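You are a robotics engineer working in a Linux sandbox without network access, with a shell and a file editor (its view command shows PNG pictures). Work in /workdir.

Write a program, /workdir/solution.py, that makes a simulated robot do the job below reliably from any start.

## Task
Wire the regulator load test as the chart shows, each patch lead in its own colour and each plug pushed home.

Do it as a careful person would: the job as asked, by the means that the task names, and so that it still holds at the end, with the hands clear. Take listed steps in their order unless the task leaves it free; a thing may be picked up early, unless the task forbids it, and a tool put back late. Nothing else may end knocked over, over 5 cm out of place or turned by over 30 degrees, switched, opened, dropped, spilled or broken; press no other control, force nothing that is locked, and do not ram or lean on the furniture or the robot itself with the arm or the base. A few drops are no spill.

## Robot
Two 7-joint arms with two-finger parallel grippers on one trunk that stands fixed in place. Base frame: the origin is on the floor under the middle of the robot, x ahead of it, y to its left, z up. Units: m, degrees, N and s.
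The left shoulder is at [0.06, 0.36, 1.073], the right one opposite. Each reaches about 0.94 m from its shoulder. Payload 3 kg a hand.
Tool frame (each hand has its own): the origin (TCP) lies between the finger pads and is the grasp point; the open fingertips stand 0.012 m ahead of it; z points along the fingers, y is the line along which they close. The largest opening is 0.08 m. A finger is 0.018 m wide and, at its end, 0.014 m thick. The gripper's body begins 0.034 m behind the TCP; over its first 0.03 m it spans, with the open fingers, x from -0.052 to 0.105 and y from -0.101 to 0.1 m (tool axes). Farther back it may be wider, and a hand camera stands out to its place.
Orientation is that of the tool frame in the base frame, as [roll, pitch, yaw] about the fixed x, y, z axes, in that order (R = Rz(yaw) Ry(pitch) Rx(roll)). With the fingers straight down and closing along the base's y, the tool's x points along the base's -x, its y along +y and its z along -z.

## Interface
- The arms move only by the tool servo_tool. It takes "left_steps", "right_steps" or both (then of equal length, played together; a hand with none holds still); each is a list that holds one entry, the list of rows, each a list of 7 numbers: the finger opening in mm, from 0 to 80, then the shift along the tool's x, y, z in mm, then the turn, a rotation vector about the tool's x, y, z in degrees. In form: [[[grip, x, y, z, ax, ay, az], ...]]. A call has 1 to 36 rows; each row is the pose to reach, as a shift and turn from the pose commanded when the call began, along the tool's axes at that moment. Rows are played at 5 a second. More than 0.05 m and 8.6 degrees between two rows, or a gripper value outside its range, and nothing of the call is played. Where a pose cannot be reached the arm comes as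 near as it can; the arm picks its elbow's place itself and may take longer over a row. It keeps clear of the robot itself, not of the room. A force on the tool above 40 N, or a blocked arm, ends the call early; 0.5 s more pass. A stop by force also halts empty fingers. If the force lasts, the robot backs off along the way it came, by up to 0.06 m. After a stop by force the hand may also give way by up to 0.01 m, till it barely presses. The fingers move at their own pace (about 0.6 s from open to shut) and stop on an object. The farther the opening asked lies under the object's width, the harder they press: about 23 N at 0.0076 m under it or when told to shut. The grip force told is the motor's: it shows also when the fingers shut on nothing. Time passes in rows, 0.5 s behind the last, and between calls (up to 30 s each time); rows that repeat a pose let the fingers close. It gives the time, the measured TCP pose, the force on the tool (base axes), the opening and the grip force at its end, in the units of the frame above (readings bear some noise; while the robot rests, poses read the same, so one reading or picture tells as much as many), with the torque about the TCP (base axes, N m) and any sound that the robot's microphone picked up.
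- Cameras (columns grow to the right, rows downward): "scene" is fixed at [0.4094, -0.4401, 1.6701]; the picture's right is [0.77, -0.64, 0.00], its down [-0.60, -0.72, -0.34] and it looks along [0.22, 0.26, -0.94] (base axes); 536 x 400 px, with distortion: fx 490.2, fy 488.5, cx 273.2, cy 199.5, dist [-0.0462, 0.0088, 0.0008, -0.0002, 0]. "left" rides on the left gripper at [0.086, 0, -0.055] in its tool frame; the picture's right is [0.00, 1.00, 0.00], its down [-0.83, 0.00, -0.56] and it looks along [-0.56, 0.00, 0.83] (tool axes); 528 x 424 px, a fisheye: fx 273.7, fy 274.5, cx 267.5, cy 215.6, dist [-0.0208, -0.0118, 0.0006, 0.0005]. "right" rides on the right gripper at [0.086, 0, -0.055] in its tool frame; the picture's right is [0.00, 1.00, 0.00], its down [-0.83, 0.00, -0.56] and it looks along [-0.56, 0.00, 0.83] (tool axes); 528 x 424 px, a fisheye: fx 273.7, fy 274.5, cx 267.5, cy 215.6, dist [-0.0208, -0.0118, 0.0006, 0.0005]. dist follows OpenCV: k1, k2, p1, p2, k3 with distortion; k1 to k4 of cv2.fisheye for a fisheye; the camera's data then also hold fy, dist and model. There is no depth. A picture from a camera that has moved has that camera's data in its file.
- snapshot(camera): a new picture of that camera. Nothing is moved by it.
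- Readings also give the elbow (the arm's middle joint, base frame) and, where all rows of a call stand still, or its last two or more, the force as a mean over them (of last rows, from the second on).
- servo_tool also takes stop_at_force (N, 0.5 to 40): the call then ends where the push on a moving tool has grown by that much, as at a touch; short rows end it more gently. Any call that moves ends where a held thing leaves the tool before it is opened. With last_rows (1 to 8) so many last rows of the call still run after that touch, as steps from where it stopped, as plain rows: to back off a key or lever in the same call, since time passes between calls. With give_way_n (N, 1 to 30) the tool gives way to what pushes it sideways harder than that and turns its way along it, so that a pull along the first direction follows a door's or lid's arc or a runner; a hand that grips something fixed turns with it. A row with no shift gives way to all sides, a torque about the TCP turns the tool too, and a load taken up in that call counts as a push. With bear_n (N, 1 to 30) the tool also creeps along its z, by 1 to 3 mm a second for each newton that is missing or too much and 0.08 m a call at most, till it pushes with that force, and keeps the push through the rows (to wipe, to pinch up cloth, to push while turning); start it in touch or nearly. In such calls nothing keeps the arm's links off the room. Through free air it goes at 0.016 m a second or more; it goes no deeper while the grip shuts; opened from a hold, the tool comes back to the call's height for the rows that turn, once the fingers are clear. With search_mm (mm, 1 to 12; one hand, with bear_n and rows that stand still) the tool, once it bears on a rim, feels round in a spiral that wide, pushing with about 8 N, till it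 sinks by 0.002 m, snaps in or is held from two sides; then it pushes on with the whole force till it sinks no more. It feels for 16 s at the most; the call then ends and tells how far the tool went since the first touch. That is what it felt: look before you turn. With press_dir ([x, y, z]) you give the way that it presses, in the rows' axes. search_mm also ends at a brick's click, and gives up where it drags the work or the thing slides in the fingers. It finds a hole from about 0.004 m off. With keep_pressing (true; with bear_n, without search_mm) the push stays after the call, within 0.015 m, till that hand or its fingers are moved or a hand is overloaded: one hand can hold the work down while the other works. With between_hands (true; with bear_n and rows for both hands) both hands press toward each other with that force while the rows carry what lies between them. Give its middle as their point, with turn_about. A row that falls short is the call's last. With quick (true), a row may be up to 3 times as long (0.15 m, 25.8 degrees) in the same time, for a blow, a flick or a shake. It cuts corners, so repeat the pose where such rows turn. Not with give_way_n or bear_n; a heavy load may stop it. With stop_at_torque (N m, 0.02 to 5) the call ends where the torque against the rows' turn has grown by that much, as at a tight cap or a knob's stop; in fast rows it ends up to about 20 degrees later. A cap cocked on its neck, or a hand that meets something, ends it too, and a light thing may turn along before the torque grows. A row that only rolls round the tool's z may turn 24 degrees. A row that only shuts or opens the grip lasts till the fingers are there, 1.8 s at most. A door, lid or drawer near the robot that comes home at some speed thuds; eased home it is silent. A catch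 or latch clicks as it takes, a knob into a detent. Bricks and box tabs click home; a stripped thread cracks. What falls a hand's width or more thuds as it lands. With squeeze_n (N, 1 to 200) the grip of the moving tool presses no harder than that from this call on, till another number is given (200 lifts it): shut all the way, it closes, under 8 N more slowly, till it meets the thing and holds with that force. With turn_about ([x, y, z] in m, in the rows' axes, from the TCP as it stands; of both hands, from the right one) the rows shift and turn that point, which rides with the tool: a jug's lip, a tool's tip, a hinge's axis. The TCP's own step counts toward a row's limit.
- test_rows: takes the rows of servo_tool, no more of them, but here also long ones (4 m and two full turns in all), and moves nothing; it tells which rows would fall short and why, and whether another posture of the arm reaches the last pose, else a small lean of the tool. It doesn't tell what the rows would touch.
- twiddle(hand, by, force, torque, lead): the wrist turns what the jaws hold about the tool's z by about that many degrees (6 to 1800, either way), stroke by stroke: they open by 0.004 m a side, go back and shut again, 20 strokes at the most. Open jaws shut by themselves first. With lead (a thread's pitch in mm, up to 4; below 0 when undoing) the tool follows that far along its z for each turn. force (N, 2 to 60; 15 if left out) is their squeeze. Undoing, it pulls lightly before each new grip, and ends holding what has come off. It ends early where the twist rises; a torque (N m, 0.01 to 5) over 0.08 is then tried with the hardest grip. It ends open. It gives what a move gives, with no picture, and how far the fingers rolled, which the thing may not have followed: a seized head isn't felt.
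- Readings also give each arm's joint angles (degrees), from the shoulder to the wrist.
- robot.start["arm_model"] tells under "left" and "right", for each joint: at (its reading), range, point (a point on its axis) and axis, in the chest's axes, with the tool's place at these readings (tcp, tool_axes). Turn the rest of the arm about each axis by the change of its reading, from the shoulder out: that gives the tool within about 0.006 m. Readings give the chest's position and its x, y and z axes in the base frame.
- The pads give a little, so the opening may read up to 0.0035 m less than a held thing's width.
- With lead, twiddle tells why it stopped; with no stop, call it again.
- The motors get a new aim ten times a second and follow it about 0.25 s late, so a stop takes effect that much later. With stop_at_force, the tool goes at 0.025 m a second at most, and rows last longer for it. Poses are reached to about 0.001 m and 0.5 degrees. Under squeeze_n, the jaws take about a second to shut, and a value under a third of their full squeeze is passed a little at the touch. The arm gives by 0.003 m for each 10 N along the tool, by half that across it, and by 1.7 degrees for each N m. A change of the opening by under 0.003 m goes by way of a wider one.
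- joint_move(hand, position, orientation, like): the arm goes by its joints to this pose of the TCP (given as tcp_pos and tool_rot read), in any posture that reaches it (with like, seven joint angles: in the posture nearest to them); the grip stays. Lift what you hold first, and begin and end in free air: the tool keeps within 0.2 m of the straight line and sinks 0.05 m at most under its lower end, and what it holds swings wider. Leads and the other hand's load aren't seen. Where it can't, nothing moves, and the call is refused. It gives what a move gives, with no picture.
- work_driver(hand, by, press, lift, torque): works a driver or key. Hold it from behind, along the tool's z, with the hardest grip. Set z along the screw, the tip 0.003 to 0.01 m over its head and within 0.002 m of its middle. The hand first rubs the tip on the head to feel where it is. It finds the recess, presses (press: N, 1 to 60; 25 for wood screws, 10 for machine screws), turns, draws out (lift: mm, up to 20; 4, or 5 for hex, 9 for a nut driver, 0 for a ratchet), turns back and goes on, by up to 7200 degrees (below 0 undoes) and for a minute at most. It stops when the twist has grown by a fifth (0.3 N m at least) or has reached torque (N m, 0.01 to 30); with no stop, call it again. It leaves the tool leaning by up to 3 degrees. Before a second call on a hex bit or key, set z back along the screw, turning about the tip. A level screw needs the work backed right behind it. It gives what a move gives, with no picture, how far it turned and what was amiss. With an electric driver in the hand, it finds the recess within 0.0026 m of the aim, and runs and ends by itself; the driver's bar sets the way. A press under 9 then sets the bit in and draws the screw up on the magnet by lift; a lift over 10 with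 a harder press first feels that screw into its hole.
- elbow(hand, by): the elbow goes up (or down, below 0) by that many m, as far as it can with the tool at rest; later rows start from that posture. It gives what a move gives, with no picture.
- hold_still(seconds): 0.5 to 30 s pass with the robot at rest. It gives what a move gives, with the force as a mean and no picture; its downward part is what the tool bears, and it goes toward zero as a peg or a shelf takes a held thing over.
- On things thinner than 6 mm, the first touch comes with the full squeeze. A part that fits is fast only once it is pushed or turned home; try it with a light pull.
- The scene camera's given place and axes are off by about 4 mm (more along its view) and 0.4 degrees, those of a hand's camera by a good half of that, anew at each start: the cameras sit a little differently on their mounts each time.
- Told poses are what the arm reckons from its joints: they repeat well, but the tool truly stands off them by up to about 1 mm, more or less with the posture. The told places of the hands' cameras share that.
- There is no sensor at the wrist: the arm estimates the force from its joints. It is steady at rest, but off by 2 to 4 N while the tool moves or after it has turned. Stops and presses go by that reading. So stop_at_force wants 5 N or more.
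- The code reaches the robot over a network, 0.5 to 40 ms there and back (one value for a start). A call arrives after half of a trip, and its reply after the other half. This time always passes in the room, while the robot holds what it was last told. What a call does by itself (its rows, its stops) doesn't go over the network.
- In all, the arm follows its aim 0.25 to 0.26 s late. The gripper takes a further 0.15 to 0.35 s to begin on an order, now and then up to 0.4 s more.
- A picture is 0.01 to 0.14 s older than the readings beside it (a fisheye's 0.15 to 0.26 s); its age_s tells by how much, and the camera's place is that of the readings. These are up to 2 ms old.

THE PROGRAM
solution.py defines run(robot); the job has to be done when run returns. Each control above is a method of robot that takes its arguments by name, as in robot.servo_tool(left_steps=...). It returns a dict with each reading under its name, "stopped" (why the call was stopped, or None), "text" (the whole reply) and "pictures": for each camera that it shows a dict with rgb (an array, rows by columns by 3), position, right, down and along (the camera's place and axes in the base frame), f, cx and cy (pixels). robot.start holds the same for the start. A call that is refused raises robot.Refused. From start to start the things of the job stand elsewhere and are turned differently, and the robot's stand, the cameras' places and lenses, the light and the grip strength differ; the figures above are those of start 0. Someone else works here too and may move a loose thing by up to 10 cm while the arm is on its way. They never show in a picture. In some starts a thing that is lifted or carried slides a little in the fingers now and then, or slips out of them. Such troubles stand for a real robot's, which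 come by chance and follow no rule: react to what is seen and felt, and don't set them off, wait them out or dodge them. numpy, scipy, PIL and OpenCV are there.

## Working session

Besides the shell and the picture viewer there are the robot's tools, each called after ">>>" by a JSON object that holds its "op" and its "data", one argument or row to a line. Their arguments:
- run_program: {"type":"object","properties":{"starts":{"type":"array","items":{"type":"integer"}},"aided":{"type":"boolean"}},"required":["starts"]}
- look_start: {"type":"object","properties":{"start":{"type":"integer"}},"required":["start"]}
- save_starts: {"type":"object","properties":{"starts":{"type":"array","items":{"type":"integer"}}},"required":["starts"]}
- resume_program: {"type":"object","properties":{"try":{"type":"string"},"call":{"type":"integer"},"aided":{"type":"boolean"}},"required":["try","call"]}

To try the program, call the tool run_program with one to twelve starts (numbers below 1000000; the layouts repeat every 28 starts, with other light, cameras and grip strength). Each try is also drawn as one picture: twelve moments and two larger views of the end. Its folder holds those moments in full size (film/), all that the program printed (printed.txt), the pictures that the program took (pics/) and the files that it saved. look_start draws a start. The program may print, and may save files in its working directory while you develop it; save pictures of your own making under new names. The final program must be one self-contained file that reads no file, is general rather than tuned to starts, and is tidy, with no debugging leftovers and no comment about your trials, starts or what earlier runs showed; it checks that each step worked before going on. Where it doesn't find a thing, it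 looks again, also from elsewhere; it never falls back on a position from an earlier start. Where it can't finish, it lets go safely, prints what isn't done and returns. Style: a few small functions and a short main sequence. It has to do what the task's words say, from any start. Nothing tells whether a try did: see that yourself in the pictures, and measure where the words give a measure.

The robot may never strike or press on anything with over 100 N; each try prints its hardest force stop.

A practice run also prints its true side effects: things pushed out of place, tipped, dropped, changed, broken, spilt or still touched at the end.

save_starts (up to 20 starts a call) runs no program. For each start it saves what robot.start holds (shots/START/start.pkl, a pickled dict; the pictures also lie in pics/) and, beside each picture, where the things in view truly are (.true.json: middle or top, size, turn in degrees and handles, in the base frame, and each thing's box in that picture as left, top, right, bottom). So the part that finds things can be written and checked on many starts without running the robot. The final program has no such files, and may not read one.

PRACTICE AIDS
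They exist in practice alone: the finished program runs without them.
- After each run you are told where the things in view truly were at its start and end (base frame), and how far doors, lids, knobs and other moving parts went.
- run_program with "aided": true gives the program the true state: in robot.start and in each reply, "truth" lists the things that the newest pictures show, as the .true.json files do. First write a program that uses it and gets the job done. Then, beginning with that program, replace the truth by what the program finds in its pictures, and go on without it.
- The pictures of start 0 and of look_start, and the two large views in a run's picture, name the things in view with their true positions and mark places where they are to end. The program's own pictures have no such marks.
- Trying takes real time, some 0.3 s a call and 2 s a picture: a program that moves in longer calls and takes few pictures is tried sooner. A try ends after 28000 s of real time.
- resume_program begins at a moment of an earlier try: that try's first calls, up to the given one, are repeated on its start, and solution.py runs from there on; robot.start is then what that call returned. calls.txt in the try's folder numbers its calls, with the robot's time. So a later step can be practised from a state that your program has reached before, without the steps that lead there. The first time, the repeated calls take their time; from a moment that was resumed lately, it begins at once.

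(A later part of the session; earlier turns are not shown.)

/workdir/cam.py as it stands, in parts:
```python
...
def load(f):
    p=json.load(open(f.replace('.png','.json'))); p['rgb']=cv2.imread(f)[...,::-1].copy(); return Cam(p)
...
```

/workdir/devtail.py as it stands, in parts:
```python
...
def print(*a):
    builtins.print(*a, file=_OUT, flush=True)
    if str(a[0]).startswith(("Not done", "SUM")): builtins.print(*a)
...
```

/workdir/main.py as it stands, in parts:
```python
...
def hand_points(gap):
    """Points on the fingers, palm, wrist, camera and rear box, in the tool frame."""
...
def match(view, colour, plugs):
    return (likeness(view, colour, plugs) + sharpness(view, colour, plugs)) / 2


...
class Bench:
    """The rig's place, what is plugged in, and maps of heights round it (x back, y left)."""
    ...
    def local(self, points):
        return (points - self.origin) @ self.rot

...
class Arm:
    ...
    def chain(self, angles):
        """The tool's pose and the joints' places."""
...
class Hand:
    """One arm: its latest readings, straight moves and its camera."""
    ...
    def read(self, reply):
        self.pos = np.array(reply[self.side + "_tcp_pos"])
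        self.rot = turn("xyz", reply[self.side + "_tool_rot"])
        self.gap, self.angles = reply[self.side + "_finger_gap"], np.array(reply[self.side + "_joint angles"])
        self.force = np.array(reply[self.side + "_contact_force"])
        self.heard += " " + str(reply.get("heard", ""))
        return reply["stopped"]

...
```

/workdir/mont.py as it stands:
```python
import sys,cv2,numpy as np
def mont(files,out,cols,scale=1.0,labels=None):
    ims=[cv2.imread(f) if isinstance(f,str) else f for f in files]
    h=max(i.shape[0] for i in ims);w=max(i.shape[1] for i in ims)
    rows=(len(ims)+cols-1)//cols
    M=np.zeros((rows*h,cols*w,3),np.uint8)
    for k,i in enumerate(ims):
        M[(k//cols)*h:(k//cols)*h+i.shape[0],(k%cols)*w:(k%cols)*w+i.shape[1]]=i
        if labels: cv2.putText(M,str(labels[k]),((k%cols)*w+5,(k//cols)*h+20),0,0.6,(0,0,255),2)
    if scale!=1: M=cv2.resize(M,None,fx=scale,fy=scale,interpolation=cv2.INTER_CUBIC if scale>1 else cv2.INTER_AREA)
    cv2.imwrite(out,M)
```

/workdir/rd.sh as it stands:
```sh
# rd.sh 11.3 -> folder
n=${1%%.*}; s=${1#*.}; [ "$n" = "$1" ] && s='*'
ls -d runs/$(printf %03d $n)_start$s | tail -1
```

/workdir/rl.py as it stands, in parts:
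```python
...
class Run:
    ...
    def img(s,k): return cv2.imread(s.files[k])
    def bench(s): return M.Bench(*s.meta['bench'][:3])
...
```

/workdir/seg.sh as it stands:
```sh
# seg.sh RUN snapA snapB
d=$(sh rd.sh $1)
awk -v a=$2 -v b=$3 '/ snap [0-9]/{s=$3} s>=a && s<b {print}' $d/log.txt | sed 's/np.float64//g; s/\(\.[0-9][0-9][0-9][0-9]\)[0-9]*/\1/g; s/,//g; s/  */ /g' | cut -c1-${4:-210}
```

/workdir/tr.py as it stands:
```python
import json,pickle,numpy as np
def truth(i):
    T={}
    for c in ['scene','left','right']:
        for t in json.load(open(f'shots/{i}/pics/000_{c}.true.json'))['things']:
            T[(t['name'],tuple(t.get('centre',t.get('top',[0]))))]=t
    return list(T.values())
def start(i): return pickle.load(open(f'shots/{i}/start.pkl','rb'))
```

```bash
cd /workdir && sh seg.sh 20.4 29 31 140 | grep -v "cand\|TRUE" | sed 's/ q \[[^]]*\]//' | sed -n '9,22p'; echo; sh seg.sh 19.19 11 13 140 | grep -v "cand\|TRUE" | sed 's/ q \[[^]]*\]//' | sed -n '14,32p' | cut -c1-100; python3 at.py 20.10,20.7 | cut -c1-300 | awk '{k=$4$5; if(c[substr($0,index($0,"]"),30)]++<2)print}'
```

```text
 #326 t455 servo [0.758 0.0302 0.8232] [179.7 40.3 179.9] F [-0.5 0.2 0.9] gap 0.0115 {'stop_at_force': 7} stopped
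 pecks [1.2 -0.3]
 #327 t455 servo [0.7581 0.0301 0.826] [179.7 40.3 179.9] F [-0.7 -0.5 0.6] gap 0.0115 
 #328 t456 servo [0.7568 0.0299 0.8289] [-179.8 39.7 -179.9] F [-1.0 -0.4 -0.1] gap 0.0115 
 #329 t457 servo [0.7555 0.0305 0.8256] [-179.7 39.7 -179.7] F [-0.5 -1.1 0.6] gap 0.0115 
 #330 t458 servo [0.7558 0.0299 0.8216] [-179.7 39.7 -179.8] F [-0.9 -0.1 0.9] gap 0.0115 {'stop_at_force': 7} sto
 #331 t466 servo [0.7544 0.0291 0.8117] [179.4 40.4 179.7] F [1.1 2.7 -0.7] gap 0.0115 {'bear_n': 6 'search_mm': 4
 searched 11.2
 #332 t467 servo [0.7545 0.0293 0.8117] [179.5 40.5 179.7] F [-1.1 0.6 2.9] gap 0.0115 
 #333 t468 servo [0.7545 0.0294 0.8117] [179.5 40.5 179.7] F [-0.7 0.7 2.6] gap 0.0115 
 #334 t469 servo [0.7545 0.0294 0.8117] [179.4 40.5 179.7] F [-0.8 0.7 2.5] gap 0.0115 
 #335 t469 servo [0.7545 0.0294 0.8117] [179.4 40.5 179.7] F [-0.9 0.8 2.3] gap 0.0115 
 #336 t470 servo [0.7545 0.0294 0.8117] [179.4 40.5 179.7] F [-0.8 0.8 2.5] gap 0.0115 
 #337 t471 servo [0.7545 0.0294 0.8117] [179.4 40.5 179.7] F [-0.7 0.8 2.3] gap 0.0115 

 #66 t85 servo [0.7556 -0.1706 0.8117] [179.9 40.6 -179.7] F [0.3 -1.6 8.9] gap 0.0113 
 #67 t86 servo [0.7556 -0.1706 0.8117] [179.9 40.6 -179.7] F [0.4 -1.7 9.1] gap 0.0113 
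 #68 t87 servo [0.7554 -0.1704 0.8111] [179.9 40.6 -179.7] F [0.0 -1.9 11.0] gap 0.0113 
 #69 t87 servo [0.7554 -0.1704 0.8106] [179.9 40.7 -179.7] F [-0.6 -1.9 11.8] gap 0.0113 
 #70 t88 servo [0.7554 -0.1706 0.8077] [179.9 40.6 -179.7] F [0.1 -2.0 9.8] gap 0.0113 snap 
 #71 t89 servo [0.7554 -0.1706 0.8075] [179.9 40.6 -179.7] F [0.5 -1.7 9.7] gap 0.0113 
 #72 t90 servo [0.7553 -0.1706 0.8069] [179.9 40.7 -179.7] F [0.0 -2.0 11.0] gap 0.0113 
 #73 snap 12
SUM steps IN + 7.5:[0 0 -1] 9.0:[1 0 -1] 9.5:[1 0 0] 10.1:[0 0 1] 10.1:[0 0 2] 10.5:[0 -1 3] 11.1:[0
 #74 t90 servo [0.7554 -0.1705 0.8069] [179.9 40.6 -179.7] F [2.0 -1.3 6.4] gap 0.0113 
 #75 t91 servo [0.7554 -0.1705 0.807] [180.0 40.4 -179.6] F [3.3 -0.3 1.5] gap 0.0113 
 #76 t92 servo [0.7553 -0.1705 0.807] [180.0 40.2 -179.6] F [4.5 -0.1 -3.5] gap 0.0113 
 #77 t92 servo [0.7551 -0.1704 0.8086] [-179.9 40.0 -179.5] F [5.0 1.0 -8.5] gap 0.0113 
 #78 t93 servo [0.7545 -0.1707 0.8146] [180.0 40.2 -179.6] F [3.7 0.4 -4.1] gap 0.0113 
 #79 t94 servo [0.7545 -0.1706 0.8168] [180.0 40.2 -179.6] F [4.5 0.4 -3.6] gap 0.0113 
 #80 t96 servo [0.7543 -0.1706 0.8456] [180.0 40.0 179.9] F [-1.3 -0.1 -2.1] gap 0.0113 pop 
SUM pull 16.4:2 16.4:-2 16.4:-7 14.8:-12 8.8:-7 6.6:-7
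 #81 t97 hold_ [0.7543 -0.1707 0.8455] [180.0 40.0 179.9] F [-1.1 0.0 -2.0] gap 0.0113 {'seconds': 0
--- 20.10
3 - [25-30] red R(-76,42,764;37,25) G0.9/g22/l85/t-20 C.8 e(1,2,0;p26/25) G0.8/g22/l84/t-20 lay H.49(3.6)/.42(0.1) e(1,2,0;p87/83) pk0.1,4.4 sea8.8 push15:8.9:0 push15:9.2:1 H.48(-0.5)/.44(5.7) e(-1,1,1;p90/88) pk5.0 sea10.5 push15:10.6:5 push15:11.1:6 lay
7 - [49-53] gre R(-156,76,756;-50,2)(-135,104,756;-46,-1) G2.6/g27/l81/t10 C.76 e(1,1,0;p0/0) G3.0/g27/l80/t10 lay H.34(-1.7)/.37(-19.5) e(-1,1,0;p70/70) lay
10 - [67-68] blu R(-106,-303,757;-40,2) G2.8/g27/l117/t-30 STOP#732:the_force_on_the_tool_passe BLOCKED:go>travel>travel
11 - [69-70] blu R(-106,-303,757;-39,2) G3.0/g27/l118/t-30 STOP#743:the_force_on_the_tool_passe BLOCKED:look_closely>go>travel
12 - [71-72] blu R(-106,-303,756;-39,2) G3.2/g27/l108/t-20 STOP#758:the_force_on_the_tool_passe BLOCKED:look_closely>go>travel
13 - [73-72] blu BLOCKED:seek>look_from>go
14 - [73-74] blu R(-106,-303,756;-40,0) G3.2/g27/l110/t-20 STOP#770:the_force_on_the_tool_passe BLOCKED:look_closely>go>travel
15 - [75-74] blu 
16 - [75-74] blu BLOCKED:seek>look_from>go
18 - [75-76] blu R(-106,-303,756;-40,1) G3.2/g27/l109/t-20 STOP#783:the_force_on_the_tool_passe BLOCKED:look_closely>go>travel
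20 - [77-84] blu bla:.76/1.0/-0.4 bla:.8/1.0/0.0 red:.64/nan/-0.4 red:.63/0.8/-0.4 yel:.52/1.0/-0.4 yel:.65/1.0/-0.2 gre:.49/1.0/3.0 push15:13.5:3 gre:.67/1.0/1.6 R(-106,-303,757;-40,1) G3.1/g27/l119/t-30 STOP#837:the_force_on_the_tool_passe BLOCKED:go>travel>travel
21 - [85-86] blu R(-106,-303,756;-40,2) G3.2/g27/l108/t-20 STOP#848:the_force_on_the_tool_passe BLOCKED:look_closely>go>travel
23 - [87-88] blu R(-106,-303,757;-39,3) G2.8/g27/l117/t-30 STOP#862:the_force_on_the_tool_passe BLOCKED:look_closely>go>travel
24 - [89-90] blu R(-106,-303,756;-39,1) G2.9/g27/l118/t-30 STOP#876:the_force_on_the_tool_passe BLOCKED:look_closely>go>travel
25 - [91-90] blu 
26 - [91-92] blu R(-106,-303,757;-40,2) G3.2/g27/l108/t-20 STOP#890:the_force_on_the_tool_passe BLOCKED:look_closely>go>travel
28 - [93-94] blu R(-106,-303,756;-40,2) G5.6/g27/l118/t-30 STOP#902:the_force_on_the_tool_passe BLOCKED:look_closely>go>travel
29 - [95-96] blu R(-106,-303,757;-39,1) G2.9/g27/l119/t-30 STOP#916:the_force_on_the_tool_passe BLOCKED:look_closely>go>travel
30 - [97-104] blu bla:.76/1.0/-0.2 bla:.79/1.0/-0.2 red:.64/nan/-0.6 red:.62/0.8/-0.6 yel:.53/1.0/-0.6 yel:.66/1.0/-0.2 gre:.51/1.0/3.8 push15:11.9:6 gre:.66/1.0/1.8 R(-106,-303,757;-40,1) G3.0/g27/l119/t-30 STOP#970:the_force_on_the_tool_passe BLOCKED:go>travel>travel
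31 - [105-106] blu R(-106,-303,757;-39,3) G3.1/g27/l117/t-30 STOP#981:the_force_on_the_tool_passe BLOCKED:look_closely>go>travel
32 - [107-112] blu R(-106,-303,756;-39,2) G5.3/g45/l87/t0 C.77 e(1,1,0;p0/0) G6.6/g45/l90/t0 lay H.51(9.2)/.46(10.3) e(4,2,0;p72/64) pk1.3,1.3,1.4,4.1 sea8.6 str-22.5 push15:19.1:10 push15:17.1:24 H.59(-4.1)/.53(-1.2) e(0,2,0;p90/90) pk-0.5,0.9 sea9.7 push15:9.7:6 push15:11.4:3 lay
35 - [126-133] end bla:.76/1.0/-0.2 bla:.79/1.0/0.0 red:.64/nan/-0.2 red:.64/0.8/-0.2 yel:.52/1.0/1.6 yel:.65/1.0/0.2 gre:.51/1.0/2.6 push15:13.3:5 gre:.67/1.0/1.4 blu:.66/1.0/0.2 blu:.66/nan/0.4
--- 20.7
2 - [19-24] red R(-212,-116,755;-10,-1)(-204,-73,755;-10,0) G0.0/g22/l41/t50 C.79 e(2,1,0;p0/0) G0.0/g22/l40/t50 H.54(1.7)/.47(11.3) e(0,2,0;p90/89) pk1.2,0.3 sea10.7 push15:10.8:7 push15:11.8:3 H.56(-1.5)/.52(6.4) e(1,2,1;p90/89) pk8.0 push15:13.8:23 push15:18.6:27 lay
3 - [25-30] red R(-157,131,756;-2,-1)(-155,13,756;108,0) G0.0/g22/l40/t50 C.78 e(1,2,2;p-5/0) G0.1/g22/l45/t50 lay H.57(2.3)/.52(2.8) e(0,1,0;p90/89) pk0.6,-0.1,6.9 push15:7.0:3 push15:8.3:0 H.53(-1.0)/.48(4.3) e(1,1,0;p90/87) pk1.9,0.1 sea10.6 push15:10.6:2 push15:8.6:0 lay
5 - [37-40] red R(-140,170,756;164,0) G0.4/g22/l60/t30 C.74 e(0,2,-1;p0/1) G0.2/g22/l50/t40
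6 - [41-43] red R(-128,177,757;-111,4) G1.6/g27/l45/t40 BLOCKED:look_closely>look_closely>go
7 - [44-45] red POP H.58(0.5)/.52(2.2) e(2,2,0;p90/89) pk6.8 push11:16.2:16S
8 - [46-51] red R(-152,83,756;89,-2) G0.0/g22/l42/t50 C.79 e(2,2,1;p-5/0) G0.0/g22/l45/t50 lay H.45(0.5)/.41(0.1) e(0,2,0;p89/90) pk1.0,-0.1 sea10.9 push15:11.0:5 push15:11.4:4 H.53(-0.0)/.47(3.6) e(1,2,0;p90/90) pk5.9 push15:10.4:7 push15:10.9:5 lay
13 - [77-78] blu R(-105,-273,756;-39,0)(-78,-239,756;-39,1) G1.3/g22/l109/t-20 STOP#987:the_force_on_the_tool_passe BLOCKED:look_closely>go>travel
14 - [79-80] blu R(-105,-273,756;-38,1)(-78,-238,756;-39,1) G1.3/g22/l109/t-20 STOP#998:the_force_on_the_tool_passe BLOCKED:look_closely>go>travel
15 - [81-82] blu R(-77,-239,755;-38,0)(-104,-273,755;-38,1) G1.3/g22/l110/t-20 STOP#1010:the_force_on_the_tool_passe BLOCKED:look_closely>go>travel
16 - [83-84] blu R(-105,-273,756;-38,1)(-77,-239,756;-39,0) G1.4/g22/l110/t-20 STOP#1021:the_force_on_the_tool_passe BLOCKED:look_closely>go>travel
17 - [85-86] blu R(-105,-273,756;-38,0)(-77,-239,756;-39,1) G1.3/g22/l109/t-20 STOP#1033:the_force_on_the_tool_passe BLOCKED:look_closely>go>travel
19 - [87-88] blu R(-78,-239,756;-38,1)(-105,-273,756;-38,0) G1.3/g22/l109/t-20 STOP#1044:the_force_on_the_tool_passe BLOCKED:look_closely>go>travel
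20 - [89-94] red R(-144,148,759;-31,15) G0.1/g22/l45/t30 C.77 e(2,1,0;p17/16) G0.0/g22/l43/t30 lay H.45(1.1)/.39(-0.1) e(0,1,0;p90/90) pk1.3,0.0 sea10.2 push15:10.3:9 push15:11.0:2 H.47(-1.5)/.42(3.6) e(1,2,0;p90/89) pk1.1,-0.6 push15:10.1:8 push15:13.5:7 lay
22 - [102-103] blu R(-78,-239,756;-39,1)(-105,-273,756;-38,0) G1.3/g22/l109/t-20 STOP#1301:the_force_on_the_tool_passe BLOCKED:look_closely>go>travel
23 - [104-105] blu R(-105,-273,756;-39,0)(-77,-239,756;-39,1) G1.3/g22/l109/t-20 STOP#1312:the_force_on_the_tool_passe BLOCKED:look_closely>go>travel
24 - [106-107] blu R(-77,-239,756;-39,0)(-105,-273,756;-38,0) G1.4/g22/l110/t-20 STOP#1324:the_force_on_the_tool_passe BLOCKED:look_closely>go>travel
25 - [108-114] end bla:.76/1.0/0.2 bla:.64/1.0/-1.2 red:.63/nan/-1.0 red:.63/0.9/-0.4 yel:.52/1.0/1.8 yel:.62/1.0/-0.2 gre:.63/1.0/1.4 gre:.66/1.0/1.2 Notdone:theblueleadisn'tpluggedintoOUT-. Notdone:theblueleadisn'tpluggedintoLOAD-
```

```bash
cd /workdir && cat > t15.py <<'E'
import sys,re,os,numpy as np, main as M
from main import *
from tr import start
class R: pass
r=R(); r.start=start(0); h=Hand(r,'right')
np.set_printoptions(linewidth=200,suppress=True)
for a in sys.argv[1].split(','):
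    run,n=a.split(':'); d=os.popen('sh rd.sh %s'%run).read().strip()
    import pickle; b=Bench(*pickle.load(open(d+'/log.pkl','rb'))[0]['bench'])
    for l in open(d+'/log.txt'):
        m=re.match(r'\s+#(\d+) t\d+ (\w+) \[(.*?)\] \[(.*?)\] F \[(.*?)\] gap (\S+) q \[(.*?)\]',l)
        if m and int(n)-int(sys.argv[2])<=int(m.group(1))<=int(n):
            q=np.array(eval(m.group(7))); p,Rm,J=h.arm.chain(q); P=b.local(p+hand_points(20)@Rm.T)
            print(run,m.group(1),m.group(2),b.local(np.array(eval(m.group(3)))).round(3),np.round(eval(m.group(4))),'F',np.round(eval(m.group(5))),q,'J4,6,7',(b.local(J[[3,5,6]])*1000).round().astype(int).tolist(),'hand miny %.3f'%P[:,1].min(),l.split('hand):')[-1][:150] if 'stopped' in l else '')
print(h.arm.points.round(3).tolist(),h.arm.range.tolist())
E
python3 t15.py 20.7:987,20.10:732,20.10:743,20.4:1408,20.2:966 1
```

```text
20.7 986 joint [-0.136 -0.277  0.94 ] [-175.    7.  161.] F [ 1. -0. -2.] [ -9   7  -6 133  -8  34  12] J4,6,7 [[-539, -157, 1377], [-240, -241, 1136], [-145, -266, 1039]] hand miny -0.375 
20.7 987 joint [-0.134 -0.286  0.935] [-174.   14.  152.] F [ 4.  1. -0.] [ 11   8 -26 136 -13  25  25] J4,6,7 [[-534, -143, 1376], [-252, -234, 1118], [-147, -259, 1031]] hand miny -0.370  the force on the tool passed its limit at 40 N (the readings are from after the stop); the commanded pose is now the measured one 

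20.10 731 joint [-0.145 -0.269  0.919] [-178.   -0.  166.] F [-0.  0.  1.] [ -1  15  -7 123  -1  43   6] J4,6,7 [[-544, -194, 1357], [-229, -244, 1128], [-144, -259, 1019]] hand miny -0.367 
20.10 732 joint [-0.148 -0.273  0.912] [-177.    0.  164.] F [-0.  1.  1.] [  1  16 -10 124   0  41   8] J4,6,7 [[-539, -192, 1354], [-233, -251, 1115], [-148, -269, 1007]] hand miny -0.376  the force on the tool passed its limit at 40 N (the readings are from after the stop); the commanded pose is now the measured one 

20.10 742 joint [-0.16  -0.239  0.896] [-178.    6.  152.] F [1. 1. 1.] [ -4  14  -1 131  -8  30  29] J4,6,7 [[-548, -193, 1360], [-262, -219, 1093], [-165, -225, 994]] hand miny -0.332 
20.10 743 joint [-0.181 -0.305  0.828] [-179.   19.  132.] F [-1.  2.  0.] [ 27  27 -35 138  12   6  33] J4,6,7 [[-501, -130, 1324], [-305, -235, 1001], [-200, -282, 923]] hand miny -0.380  the force on the tool passed its limit at 40 N (the readings are from after the stop); the commanded pose is now the measured one 

20.4 1407 joint [-0.138 -0.264  0.917] [178.  -8. 167.] F [-1. -0.  2.] [  7  20 -17 114  11  55  -4] J4,6,7 [[-521, -180, 1343], [-192, -253, 1141], [-122, -269, 1023]] hand miny -0.375 
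20.4 1408 joint [-0.14  -0.264  0.908] [178.  -9. 164.] F [-1.  2.  2.] [ 12  22 -22 114  13  55  -2] J4,6,7 [[-514, -169, 1337], [-190, -248, 1129], [-122, -267, 1010]] hand miny -0.373  the force on the tool passed its limit at 40 N (the readings are from after the stop); the commanded pose is now the measured one 

20.2 965 servo [-0.131 -0.21   0.857] [-180.   15. -180.] F [-0.  0.  0.] [ -6  12  -5 147  31   8 -42] J4,6,7 [[-459, -101, 1365], [-249, -148, 1036], [-157, -205, 949]] hand miny -0.307 
20.2 966 servo [-0.023 -0.209  0.844] [ 180.   37. -180.] F [ 0. -2.  0.] [-58  43  54 131  48 -26 -76] J4,6,7 [[-414, -256, 1271], [-168, -125, 995], [-85, -209, 922]] hand miny -0.312  the arm was blocked (forearm on something outside); the co 

[[0.06, -0.36, 1.073], [0.06, -0.36, 1.073], [-0.138, -0.356, 1.32], [-0.074, -0.356, 1.371], [0.307, -0.36, 1.274], [0.307, -0.36, 1.274], [0.395, -0.361, 1.167]] [[-164.0, 164.0], [-99.0, 99.0], [-164.0, 164.0], [6.0, 174.0], [-164.0, 164.0], [-33.0, 179.0], [-209.0, 119.0]]
```

```bash
cd /workdir && W=900 python3 at.py 20.9,20.12 | sed -E 's/ push15:[0-9.]+:-?[0-9]+/ x/g; s/ pk[-0-9.,]+//g; s/ sea[0-9.]+//g' | cut -c1-250
```

```text
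--- 20.9
0 - [0-12] bla R(-175,48,756;-15,0)(-186,6,756;-14,-1) G0.0/g22/l41/t50 C.74 e(3,0,0;p0/0) G0.0/g22/l40/t50 H.58(1.4)/.53(12.5) e(0,0,0;p90/88) x x H.63(-0.3)/.57(2.6) e(2,-1,0;p90/89) x x lay
3 - [26-31] red R(-184,-112,756;8,0)(-190,-69,756;8,0) G0.2/g22/l40/t50 C.79 e(3,0,0;p0/0) G0.2/g22/l40/t50 H.49(1.8)/.44(3.5) e(1,0,0;p90/89) x x H.54(-1.7)/.49(-1.5) e(2,1,1;p90/89) x x lay
6 - [45-50] yel R(-151,269,757;33,-2)(-127,232,758;30,3) G0.8/g22/l82/t10 C.78 e(3,1,0;p0/0) G0.8/g22/l80/t10 lay H.53(3.7)/.48(-2.3) e(2,0,0;p88/84) x x H.53(-3.8)/.46(6.4) e(1,0,-1;p90/87) x x lay
8 - [57-62] yel R(-125,107,756;-129,0) G2.5/g34/l90/t0 C.78 e(2,-1,-1;p0/0) G2.5/g34/l90/t0 lay H.48(-0.2)/.43(3.2) e(0,0,1;p78/81) x x H.57(-0.2)/.51(0.1) e(2,0,0;p90/87) x x lay
10 - [70-73] gre R(-73,220,756;-76,0)(-94,213,756;-87,0) G5.5/g65/l90/t0 C.74 e(3,-1,0;p0/0) G5.2/g65/l90/t0
11 - [74-79] gre R(-71,204,756;-52,-1)(-107,223,757;-59,-2) G2.5/g27/l81/t10 C.74 e(3,-1,0;p0/0) G3.1/g27/l80/t10 lay H.48(9.4)/.44(11.8) e(5,0,-1;p80/67) str-22.0 push6:21.7:11 x H.48(-5.2)/.42(8.3) e(2,-1,1;p90/89) x x lay
12 - [80-85] gre R(-104,-163,756;99,0)(-134,-106,756;-8,-4) G0.0/g22/l44/t50 C.68 e(3,1,-2;p-6/-9) G0.3/g22/l46/t50 lay H.51(1.0)/.45(4.5) e(3,0,-1;p87/81) str-4.0 x x H.50(-4.6)/.46(7.0) e(0,0,0;p90/85) x x lay
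13 - [86-89] gre R(-160,-120,756;45,0)(-102,5,755;-124,1) G0.0/g22/l40/t50 C.78 e(2,1,-1;p0/-3) G0.0/g22/l40/t50
14 - [90-95] gre R(-101,1,756;-125,-1)(-123,-141,756;112,2) G0.3/g22/l38/t50 C.76 e(1,0,0;p0/0) G0.1/g22/l40/t50 H.50(-0.2)/.44(0.4) e(1,0,0;p90/90) x x H.52(1.6)/.47(2.9) e(1,-1,1;p90/88) x x lay
15 - [96-95] gre 
20 - [123-129] end bla:.77/1.0/-0.4 bla:.78/1.0/-0.4 red:.64/nan/-0.8 red:.68/1.0/-0.6 yel:.5/1.0/-0.8 yel:.66/1.0/-0.4 gre:.48/1.0/1.2 gre:.6/1.0/1.4 blu:.67/1.0/-0.2 blu:.64/nan/0.0
--- 20.12
7 - [51-64] gre R R(179,-118,819;43,-17) R R(178,-119,820;47,-16) R R(179,-121,819;108,17) R R(-28,80,774;-94,31) POP H.57(-0.8)/.51(-0.6) e(-2,-1,1;p90/89) push9:15.4:18S
8 - [65-78] gre R R(179,-118,820;43,-17) R R(178,-119,820;45,-17) R R(-27,67,777;-100,42) R R(-28,67,780;-101,36) POP H.56(-0.9)/.50(-2.4) e(-1,0,1;p90/90) push9:15.3:18S
9 - [79-92] gre R R(-28,65,780;-91,35) R R(178,-118,820;49,-15) R R(-27,67,778;-96,41) R R(-28,65,780;-93,38) POP H.57(-1.0)/.51(-0.2) e(-1,0,1;p90/89) push8:15.2:16S
10 - [93-106] gre R R(-28,64,781;-90,35) R R(180,-119,819;45,-20) R R(-27,65,779;-88,34) R R(-27,64,779;-92,39) POP H.55(-0.8)/.5(-2.6) e(-1,0,1;p90/90) push9:15.3:16S
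11 - [107-108] gre POP H.57(-2.2)/.51(-0.1) e(-1,0,1;p90/89) push8:15.0:17S
12 - [109-122] gre R R(-27,64,779;-91,38) R R(180,-114,819;-139,20) R R(-27,64,778;-95,43) R R(-28,63,779;-91,39) POP H.57(-0.8)/.51(-1.4) e(-1,-1,0;p90/89) push8:15.0:17S
14 - [129-136] blu R(-58,-98,759;59,15) G2.6/g23/l75/t0 C.79 e(0,0,0;p16/16) G1.4/g18/l104/t-30 C.77 e(0,0,0;p18/16) G2.6/g23/l71/t0 C.79 e(0,0,0;p16/16)
15 - [137-144] blu R(-58,-98,761;60,17) G1.2/g18/l93/t-20 C.78 e(0,1,0;p18/16) G3.2/g33/l90/t-20 C.77 e(-1,0,1;p19/16) G1.4/g18/l101/t-30 C.77 e(0,1,1;p19/16)
16 - [145-152] blu R(-58,-98,760;60,16) G1.4/g18/l104/t-30 C.77 e(0,1,0;p18/16) G2.6/g23/l71/t0 C.79 e(-1,0,1;p16/16) G1.4/g18/l104/t-30 C.77 e(0,1,1;p18/16)
17 - [153-160] blu R(-58,-98,760;60,17) G1.2/g18/l93/t-20 C.78 e(0,1,0;p18/16) G3.2/g33/l90/t-20 C.77 e(-1,0,1;p20/16) G1.4/g18/l100/t-30 C.77 e(0,1,0;p18/16)
18 - [161-162] blu POP H.60(-0.1)/.53(1.6) e(0,0,-1;p90/89) push9:16.1:19S
20 - [170-186] gre R R(-27,63,780;-92,37) R R(178,-119,820;47,-17) R R(-27,64,778;-96,45) R R(-27,63,779;-92,40) POP BLOCKED:plug_in>carry>go CAUGHT(-0.14,(-0.11396946396058302),0.92 CAUGHT(-0.16,(-0.11396946396058302),0.83 CAUGHT(-0.04,(-0.113969463
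21 - [187-191] gre BLOCKED:seek>look_from>go CAUGHT(-0.14,(-0.1451310625814058),0.92, CAUGHT(-0.16,(-0.1451310625814058),0.83, CAUGHT(-0.04,(-0.1451310625814058),0.93, CAUGHT(-0.14,(-0.1451310625814058),0.92, CAUGHT(-0.06,(-0.19513106258140578),0.85 
22 - [192-196] gre BLOCKED:seek>look_from>go CAUGHT(-0.14,(-0.15753061904095977),0.92 CAUGHT(-0.16,(-0.15753061904095977),0.83 CAUGHT(-0.04,(-0.15753061904095977),0.93 CAUGHT(-0.06,(-0.10753061904095977),0.85 CAUGHT(-0.06,(-0.20753061904095976),0.85 
23 - [197-201] gre BLOCKED:inspect>look_from>go BLOCKED:seek>look_from>go CAUGHT(-0.14,(-0.16103039887591242),0.92 CAUGHT(-0.16,(-0.16103039887591242),0.83 CAUGHT(-0.04,(-0.16103039887591242),0.93 CAUGHT(-0.14,(-0.16103039887591242),0.92 CAUGHT(-0.06
24 - [202-203] gre R(-144,-152,755;-42,0) G1.0/g22/l50/t40 STOP#1437:the_arm_was_blocked;_the_co BLOCKED:look_closely>go>travel
25 - [204-214] gre R R(-28,70,786;-95,3)(179,-119,820;46,-15) R R(-28,70,786;-96,2)(177,-119,821;47,-19) R(-142,-152,756;-46,-5) G7.1/g64/l90/t10 C.7 e(0,-2,0;p0/0) G7.7/g65/l60/t30 lay H.30(2.4)/.33(78.8) e(0,-1,23;p11/72) lay
26 - [215-219] gre R(-193,-113,756;-43,-1)(-135,-15,757;-138,9) G2.5/g34/l90/t-10 C.73 e(-2,0,0;p0/0) G2.5/g34/l90/t0 lay H.52(1.4)/.48(-17.7) e(3,0,1;p69/70) lay
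28 - [227-228] gre STOP#1667:the_force_on_the_tool_passe POP H.56(-0.6)/.51(3.5) e(-1,0,0;p90/89) xS
30 - [236-247] blu bla:.77/1.0/-0.2 bla:.78/1.0/-1.0 red:.65/nan/-0.6 red:.62/0.8/-0.6 yel:.53/1.0/-0.8 yel:.64/1.0/-0.2 gre:.67/1.0/2.0 x gre:.64/1.0/1.2 blu:.17/0.2/10.8 blu:.31/nan/3.4 R(-145,-46,757;6,-3)(-171,8,756;-131,4) G0.0/g22/l43/t50 C.76 
33 - [260-267] end bla:.78/1.0/-0.2 bla:.78/1.0/-0.2 red:.64/nan/-0.8 red:.62/0.8/-0.6 yel:.54/1.0/-0.8 yel:.65/1.0/-0.2 gre:.65/1.0/1.8 gre:.58/0.8/1.6 blu:.72/1.0/0.6 blu:.59/nan/2.2 x
```

```bash
cd /workdir && cat > mm.py <<'E'
"""mm.py RUN:k,RUN:k,... cols scale"""
import sys
from rl import *
R={}; ims=[]; lab=[]
for a in sys.argv[1].split(','):
    if ':' in a: run,k=a.split(':')
    else: k=a
    r=R.setdefault(run,Run(run)); im=r.img(int(k)); ims.append(im if 'scene' in r.files[int(k)] else im[::-1,::-1].copy()); lab.append(run+':'+k)
mont(ims,'v/a.png',int(sys.argv[2]) if len(sys.argv)>2 else 3,float(sys.argv[3]) if len(sys.argv)>3 else 0.8,lab)
E
python3 mm.py 20.12:45,49,51,53,64,67,184,190,196
```

```text
(no output)
```

View /workdir/v/a.png

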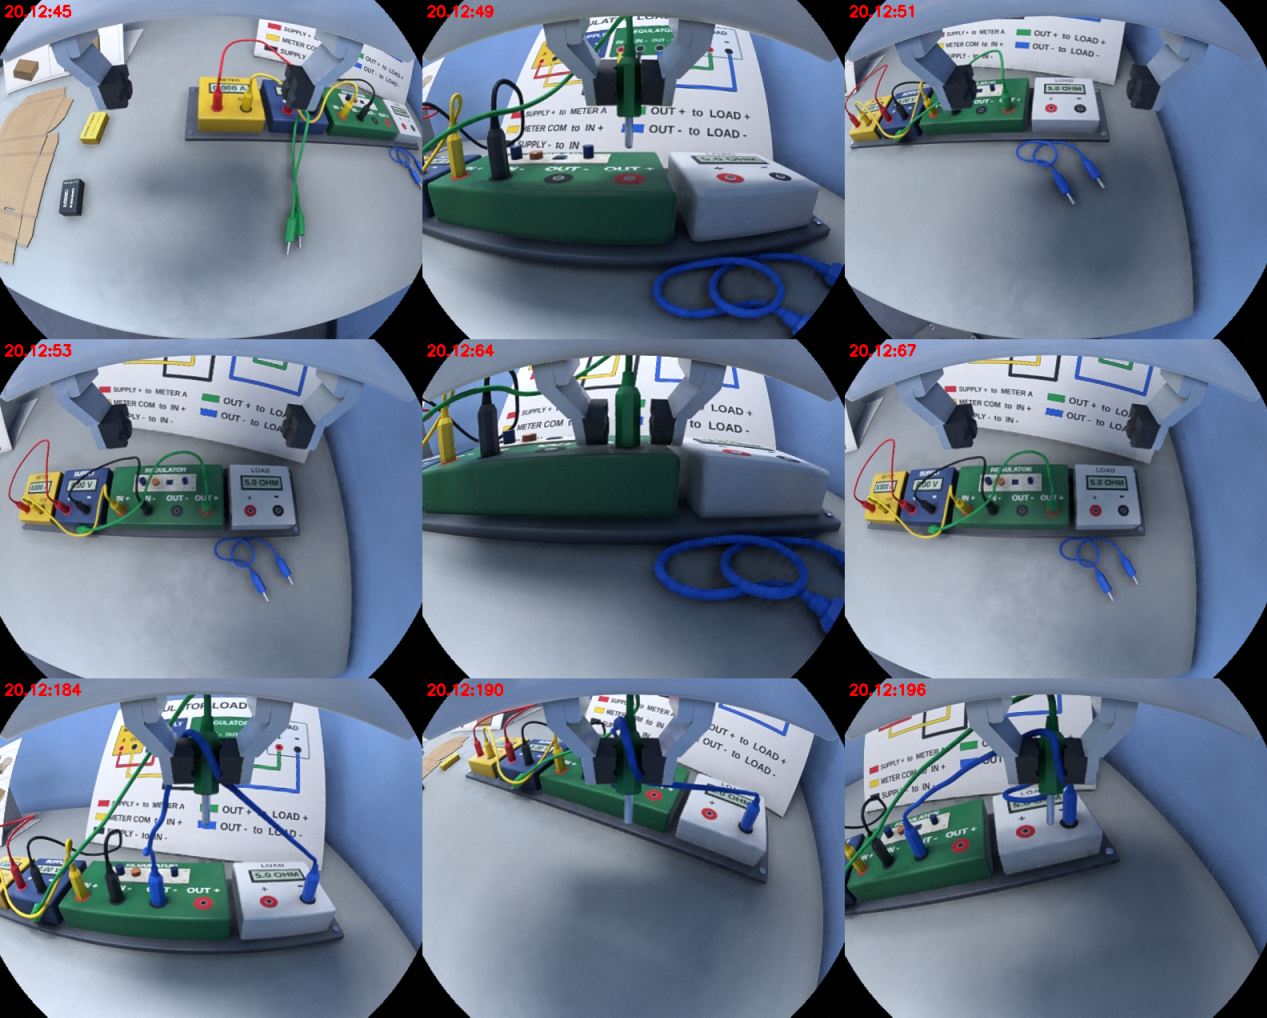

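```bash
cd /workdir && python3 mm.py 20.12:2,31,34,35,36,38; sh seg.sh 20.12 62 63 100 | grep -v cand | sed 's/ q \[.*//' | tail -22
```

```text
 #551 snap 62
green ranked [] [([-0.028 0.08 0.774] [-94.0 31.0])]
 #552 t817 servo [0.6921 -0.2809 0.9903] [180.0 -14.9 -179.9] F [1.3 -1.1 0.9] gap 0.0198
 #553 t820 joint [0.6646 -0.3355 0.9905] [174.8 8.7 -179.2] F [0.9 -0.1 1.8] gap 0.0198
 #554 t821 joint [0.6365 -0.3911 0.9906] [179.7 32.0 179.8] F [1.0 -0.4 1.4] gap 0.0198
 #555 t825 servo [0.6372 -0.392 0.9242] [-179.7 32.1 -179.9] F [-0.6 0.5 -0.6] gap 0.0198
 #556 t830 servo [0.6948 -0.3898 0.8317] [-179.8 32.0 -179.9] F [-0.6 -0.9 1.1] gap 0.0198
 #557 t832 servo [0.7108 -0.3917 0.8057] [179.9 31.9 -179.7] F [0.0 0.2 -1.0] gap 0.0198
 #558 t833 servo [0.7108 -0.3918 0.8058] [179.9 31.9 -179.7] F [-0.1 0.2 -0.1] gap 0.0198
 #559 t834 servo [0.7107 -0.391 0.8061] [179.8 31.9 179.7] F [-0.1 2.0 0.7] gap 0.0115
 #560 t839 servo [0.7112 -0.3915 0.8407] [179.9 31.9 179.8] F [0.2 0.5 -0.7] gap 0.0115
 #561 t850 servo [0.5127 -0.3928 1.0304] [179.9 -10.0 -179.7] F [1.9 -0.6 -0.3] gap 0.0115
 #562 t851 joint [0.513 -0.3705 1.0302] [179.9 -10.0 -179.7] F [2.0 -1.1 -0.1] gap 0.0115
 #563 t852 joint [0.5132 -0.3708 0.8902] [-179.9 -10.1 179.9] F [0.5 -1.2 1.3] gap 0.0115
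 #564 t854 joint [0.5828 -0.3909 0.8572] [-179.8 14.8 -179.8] F [-0.4 0.6 0.3] gap 0.0115
 #565 t860 servo [0.7113 -0.3914 0.8403] [179.6 32.3 179.9] F [-0.8 -0.9 -0.4] gap 0.0115
 #566 t862 hold_ [0.7113 -0.3913 0.8403] [179.6 32.2 179.9] F [-0.3 -0.8 -0.4] gap 0.0115
```

View /workdir/v/a.png

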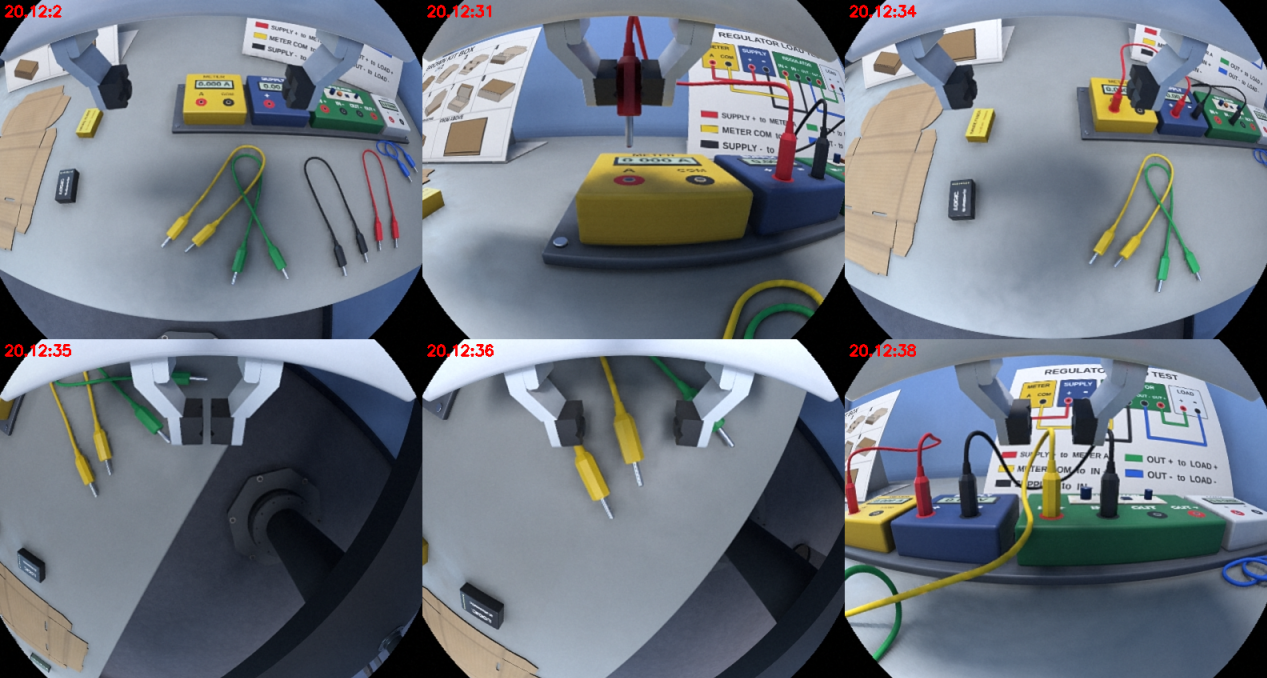

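```bash
cd /workdir && python3 mm.py 20.12:40,42,43,44,46,63; python3 - <<'E'
from rl import *
r=Run('20.12'); b=r.bench()
for k in (38,40,43,44,46,49,53,63,67):
    print(k,[(t['name'][:3],b.local(np.array(t['centre'])).round(3).tolist(),t['tilt']) for t in r.log[k]['truth'] if t['name'] in('green patch plug',)])
E
```

```text
38 [('gre', [-0.224, 0.136, 0.756], 89), ('gre', [-0.224, 0.115, 0.756], 90)]
40 [('gre', [-0.224, 0.136, 0.756], 89), ('gre', [-0.224, 0.115, 0.756], 90)]
43 [('gre', [-0.165, 0.125, 0.759], 75), ('gre', [-0.157, 0.111, 0.756], 90)]
44 [('gre', [-0.164, 0.125, 0.758], 79), ('gre', [-0.157, 0.111, 0.756], 90)]
46 [('gre', [-0.164, 0.125, 0.758], 79), ('gre', [-0.157, 0.111, 0.756], 90)]
49 [('gre', [0.0, -0.111, 0.832], 1), ('gre', [-0.026, 0.081, 0.774], 57)]
53 [('gre', [0.001, -0.111, 0.799], 0), ('gre', [-0.026, 0.081, 0.774], 57)]
63 [('gre', [0.002, -0.111, 0.833], 1), ('gre', [-0.026, 0.069, 0.776], 50)]
67 [('gre', [0.001, -0.111, 0.799], 0), ('gre', [-0.026, 0.069, 0.776], 50)]
```

View /workdir/v/a.png

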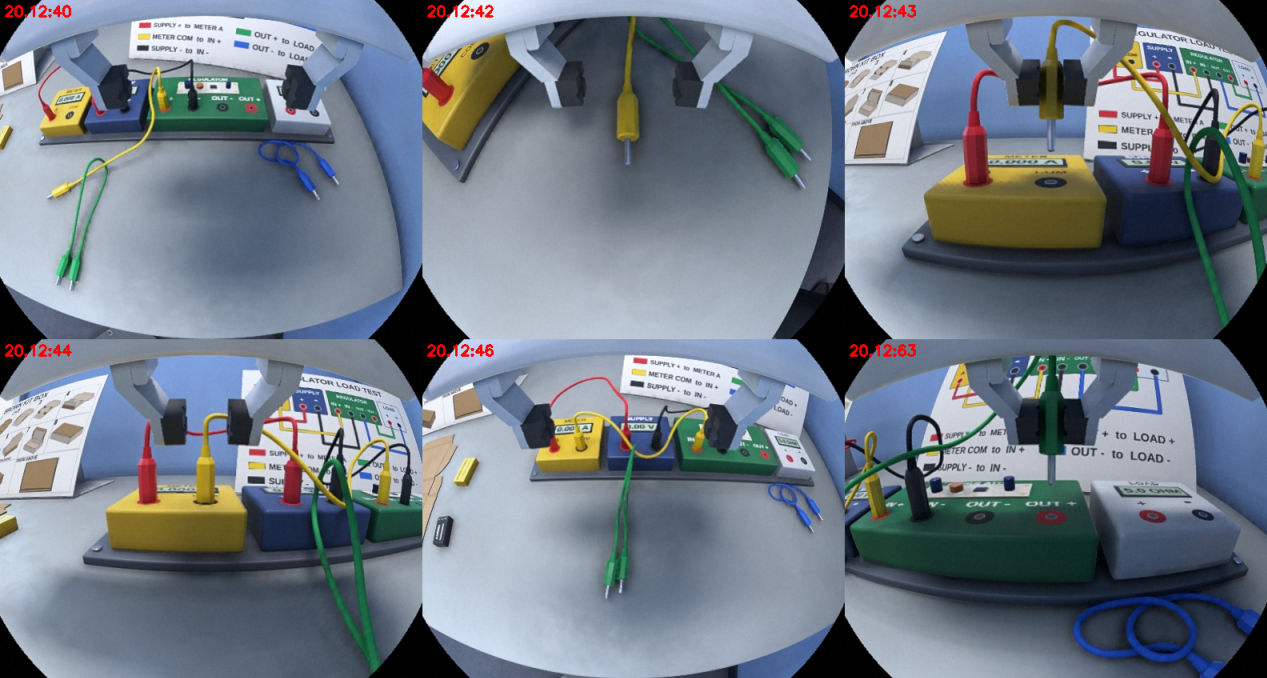

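```bash
cd /workdir && cat > t16.py <<'E'
import sys,re,os,numpy as np
for run in sys.argv[1].split(','):
    d=os.popen('sh rd.sh %s'%run).read().strip(); aim=None; out=[]
    for l in open(d+'/log.txt'):
        m=re.match(r'\s+#(\d+) t\d+ (\w+) \[(.*?)\] \[(.*?)\] F \[(.*?)\] gap (\S+) q \[(.*?)\]',l)
        if l.startswith('calib'): cal=l.strip()
        if 'held fit' in l: n=0; aim='wait'
        if m:
            p=np.array(eval(m.group(3)))
            if isinstance(aim,str) and 'stop_at_force' in l: aim=prev
            prev=p
            if ' snap' in l and aim is not None and not isinstance(aim,str): out.append((p-aim)[:2]*1000); aim=None
    o=np.array(out); print(run,cal,'\n   x',o[:12,0].round(1).tolist(),'\n   y',o[:12,1].round(1).tolist())
E
python3 t16.py 20.2,20.5,20.8,20.10,20.4,20.7,20.9,20.12
```

```text
20.2 calib 17 [1.9, -0.1, -0.0, -4.9, -0.3, -2.0, -1.2, -2.0, 0.5, -1.4] 0.35 [ 0.66293729 -0.28110768] 
   x [0.4, -1.1, 1.0, 1.7, 2.1, -4.3, 1.3, 0.8, -7.4, 0.0, 0.9] 
   y [0.2, 0.8, 0.2, 0.0, -0.3, -0.2, 0.8, -0.3, -0.2, -0.1, 0.8]
20.5 calib 18 [4.2, 5.3, -0.1, -5.9, 2.3, 0.6, 1.6, -2.3, 4.2, 4.5] 0.5 [ 0.66219476 -0.2306643 ] 
   x [2.3, 1.2, 1.3, -1.5, 1.2, -0.3, 1.7, 2.1, 0.6, 0.2] 
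   y [0.1, 0.4, -0.6, -0.2, 0.9, 0.1, 1.1, 0.3, 0.5, 0.6]
20.8 calib 17 [3.2, 1.1, -0.2, -5.2, 2.3, -0.1, 1.0, -1.7, -2.4, -0.8] 0.66 [ 0.76324496 -0.18088584] 
   x [1.8, 0.0, 1.6, 1.7, 0.1, 2.0, 0.0, -0.2, 0.7, -0.2, 2.1] 
   y [-1.2, -0.5, -0.6, 0.0, 0.2, -0.1, 0.1, -0.6, -0.5, 0.3, -1.2]
20.10 calib 17 [4.1, 0.5, -0.1, 5.4, 0.5, 0.3, -1.0, -0.7, 1.8, -6.8] 0.35 [ 0.76413981 -0.1785436 ] 
   x [-0.3, -2.1, 0.0, -0.8, 1.2, 0.2, 0.4, 1.1, -0.2, -6.7] 
   y [1.0, 0.6, -0.9, -1.1, 0.9, 0.5, -0.2, 0.4, -0.7, 0.1]
20.4 calib 17 [-1.1, -2.3, 0.0, 0.4, -1.3, -1.4, 4.3, -3.8, -3.2, -0.5] 0.57 [ 0.76493446 -0.18127918] 
   x [-0.1, -0.8, -5.6, 0.7, 0.2, -0.6, -0.2, -0.2] 
   y [0.3, 0.0, -0.3, -0.4, -0.1, -0.4, 0.8, -0.2]
20.7 calib 17 [0.8, -2.1, -0.3, -4.5, -2.0, -0.6, -0.7, -0.4, 1.5, -1.9] 0.52 [ 0.71576105 -0.22913446] 
   x [-1.4, -0.3, -2.1, 0.0, -0.3, 2.0, -0.9, -2.7, 0.3] 
   y [0.9, 1.2, 1.2, 0.7, -0.2, 1.5, 1.5, 0.2, -0.1]
20.9 calib 17 [3.3, -1.4, -0.2, -5.3, -1.8, 1.0, 1.9, -1.7, 0.1, 1.3] 0.42 [ 0.76625565 -0.1803713 ] 
   x [-0.7, -0.3, -0.2, -6.6, 6.2, -0.3, 0.5, -2.3, -0.4, 0.7] 
   y [0.0, -0.1, -0.6, 1.2, 0.1, 0.6, 1.2, -0.6, 0.8, 0.9]
20.12 calib 17 [0.8, -2.3, -0.1, 0.3, -0.6, -0.3, -0.8, -1.5, -3.2, -2.5] 0.31 [ 0.712845   -0.28026576] 
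   x [1.6, -0.3, 0.4, 1.9, 0.6, -3.0, 1.7, -0.2, -0.7, -0.1, -0.4, -0.2] 
   y [0.5, -0.8, 0.8, -0.3, -0.7, -0.6, 0.2, -0.6, 0.2, -0.3, 0.1, -0.6]
```

```bash
cd /workdir && python3 - <<'E'
from rl import *
ims=[]
for run,ks in (('20.5',(82,84)),('20.8',(80,82))):
    r=Run(run)
    for k in ks: ims.append(r.img(k)[::-1,::-1][60:220,100:420].copy()); print(run,k,r.log[k]['pos'],r.log[k]['rot'])
mont(ims,'v/a.png',2,2.0)
E
```

```text
20.5 82 [0.512, -0.3304, 0.8603] [179.8, 25.0, 179.6]
20.5 84 [0.513, -0.1303, 0.8604] [180.0, 25.0, 179.9]
20.8 80 [0.6135, -0.2805, 0.8602] [-180.0, 24.8, 179.8]
20.8 82 [0.6131, -0.0809, 0.8599] [-180.0, 24.8, 179.8]
```

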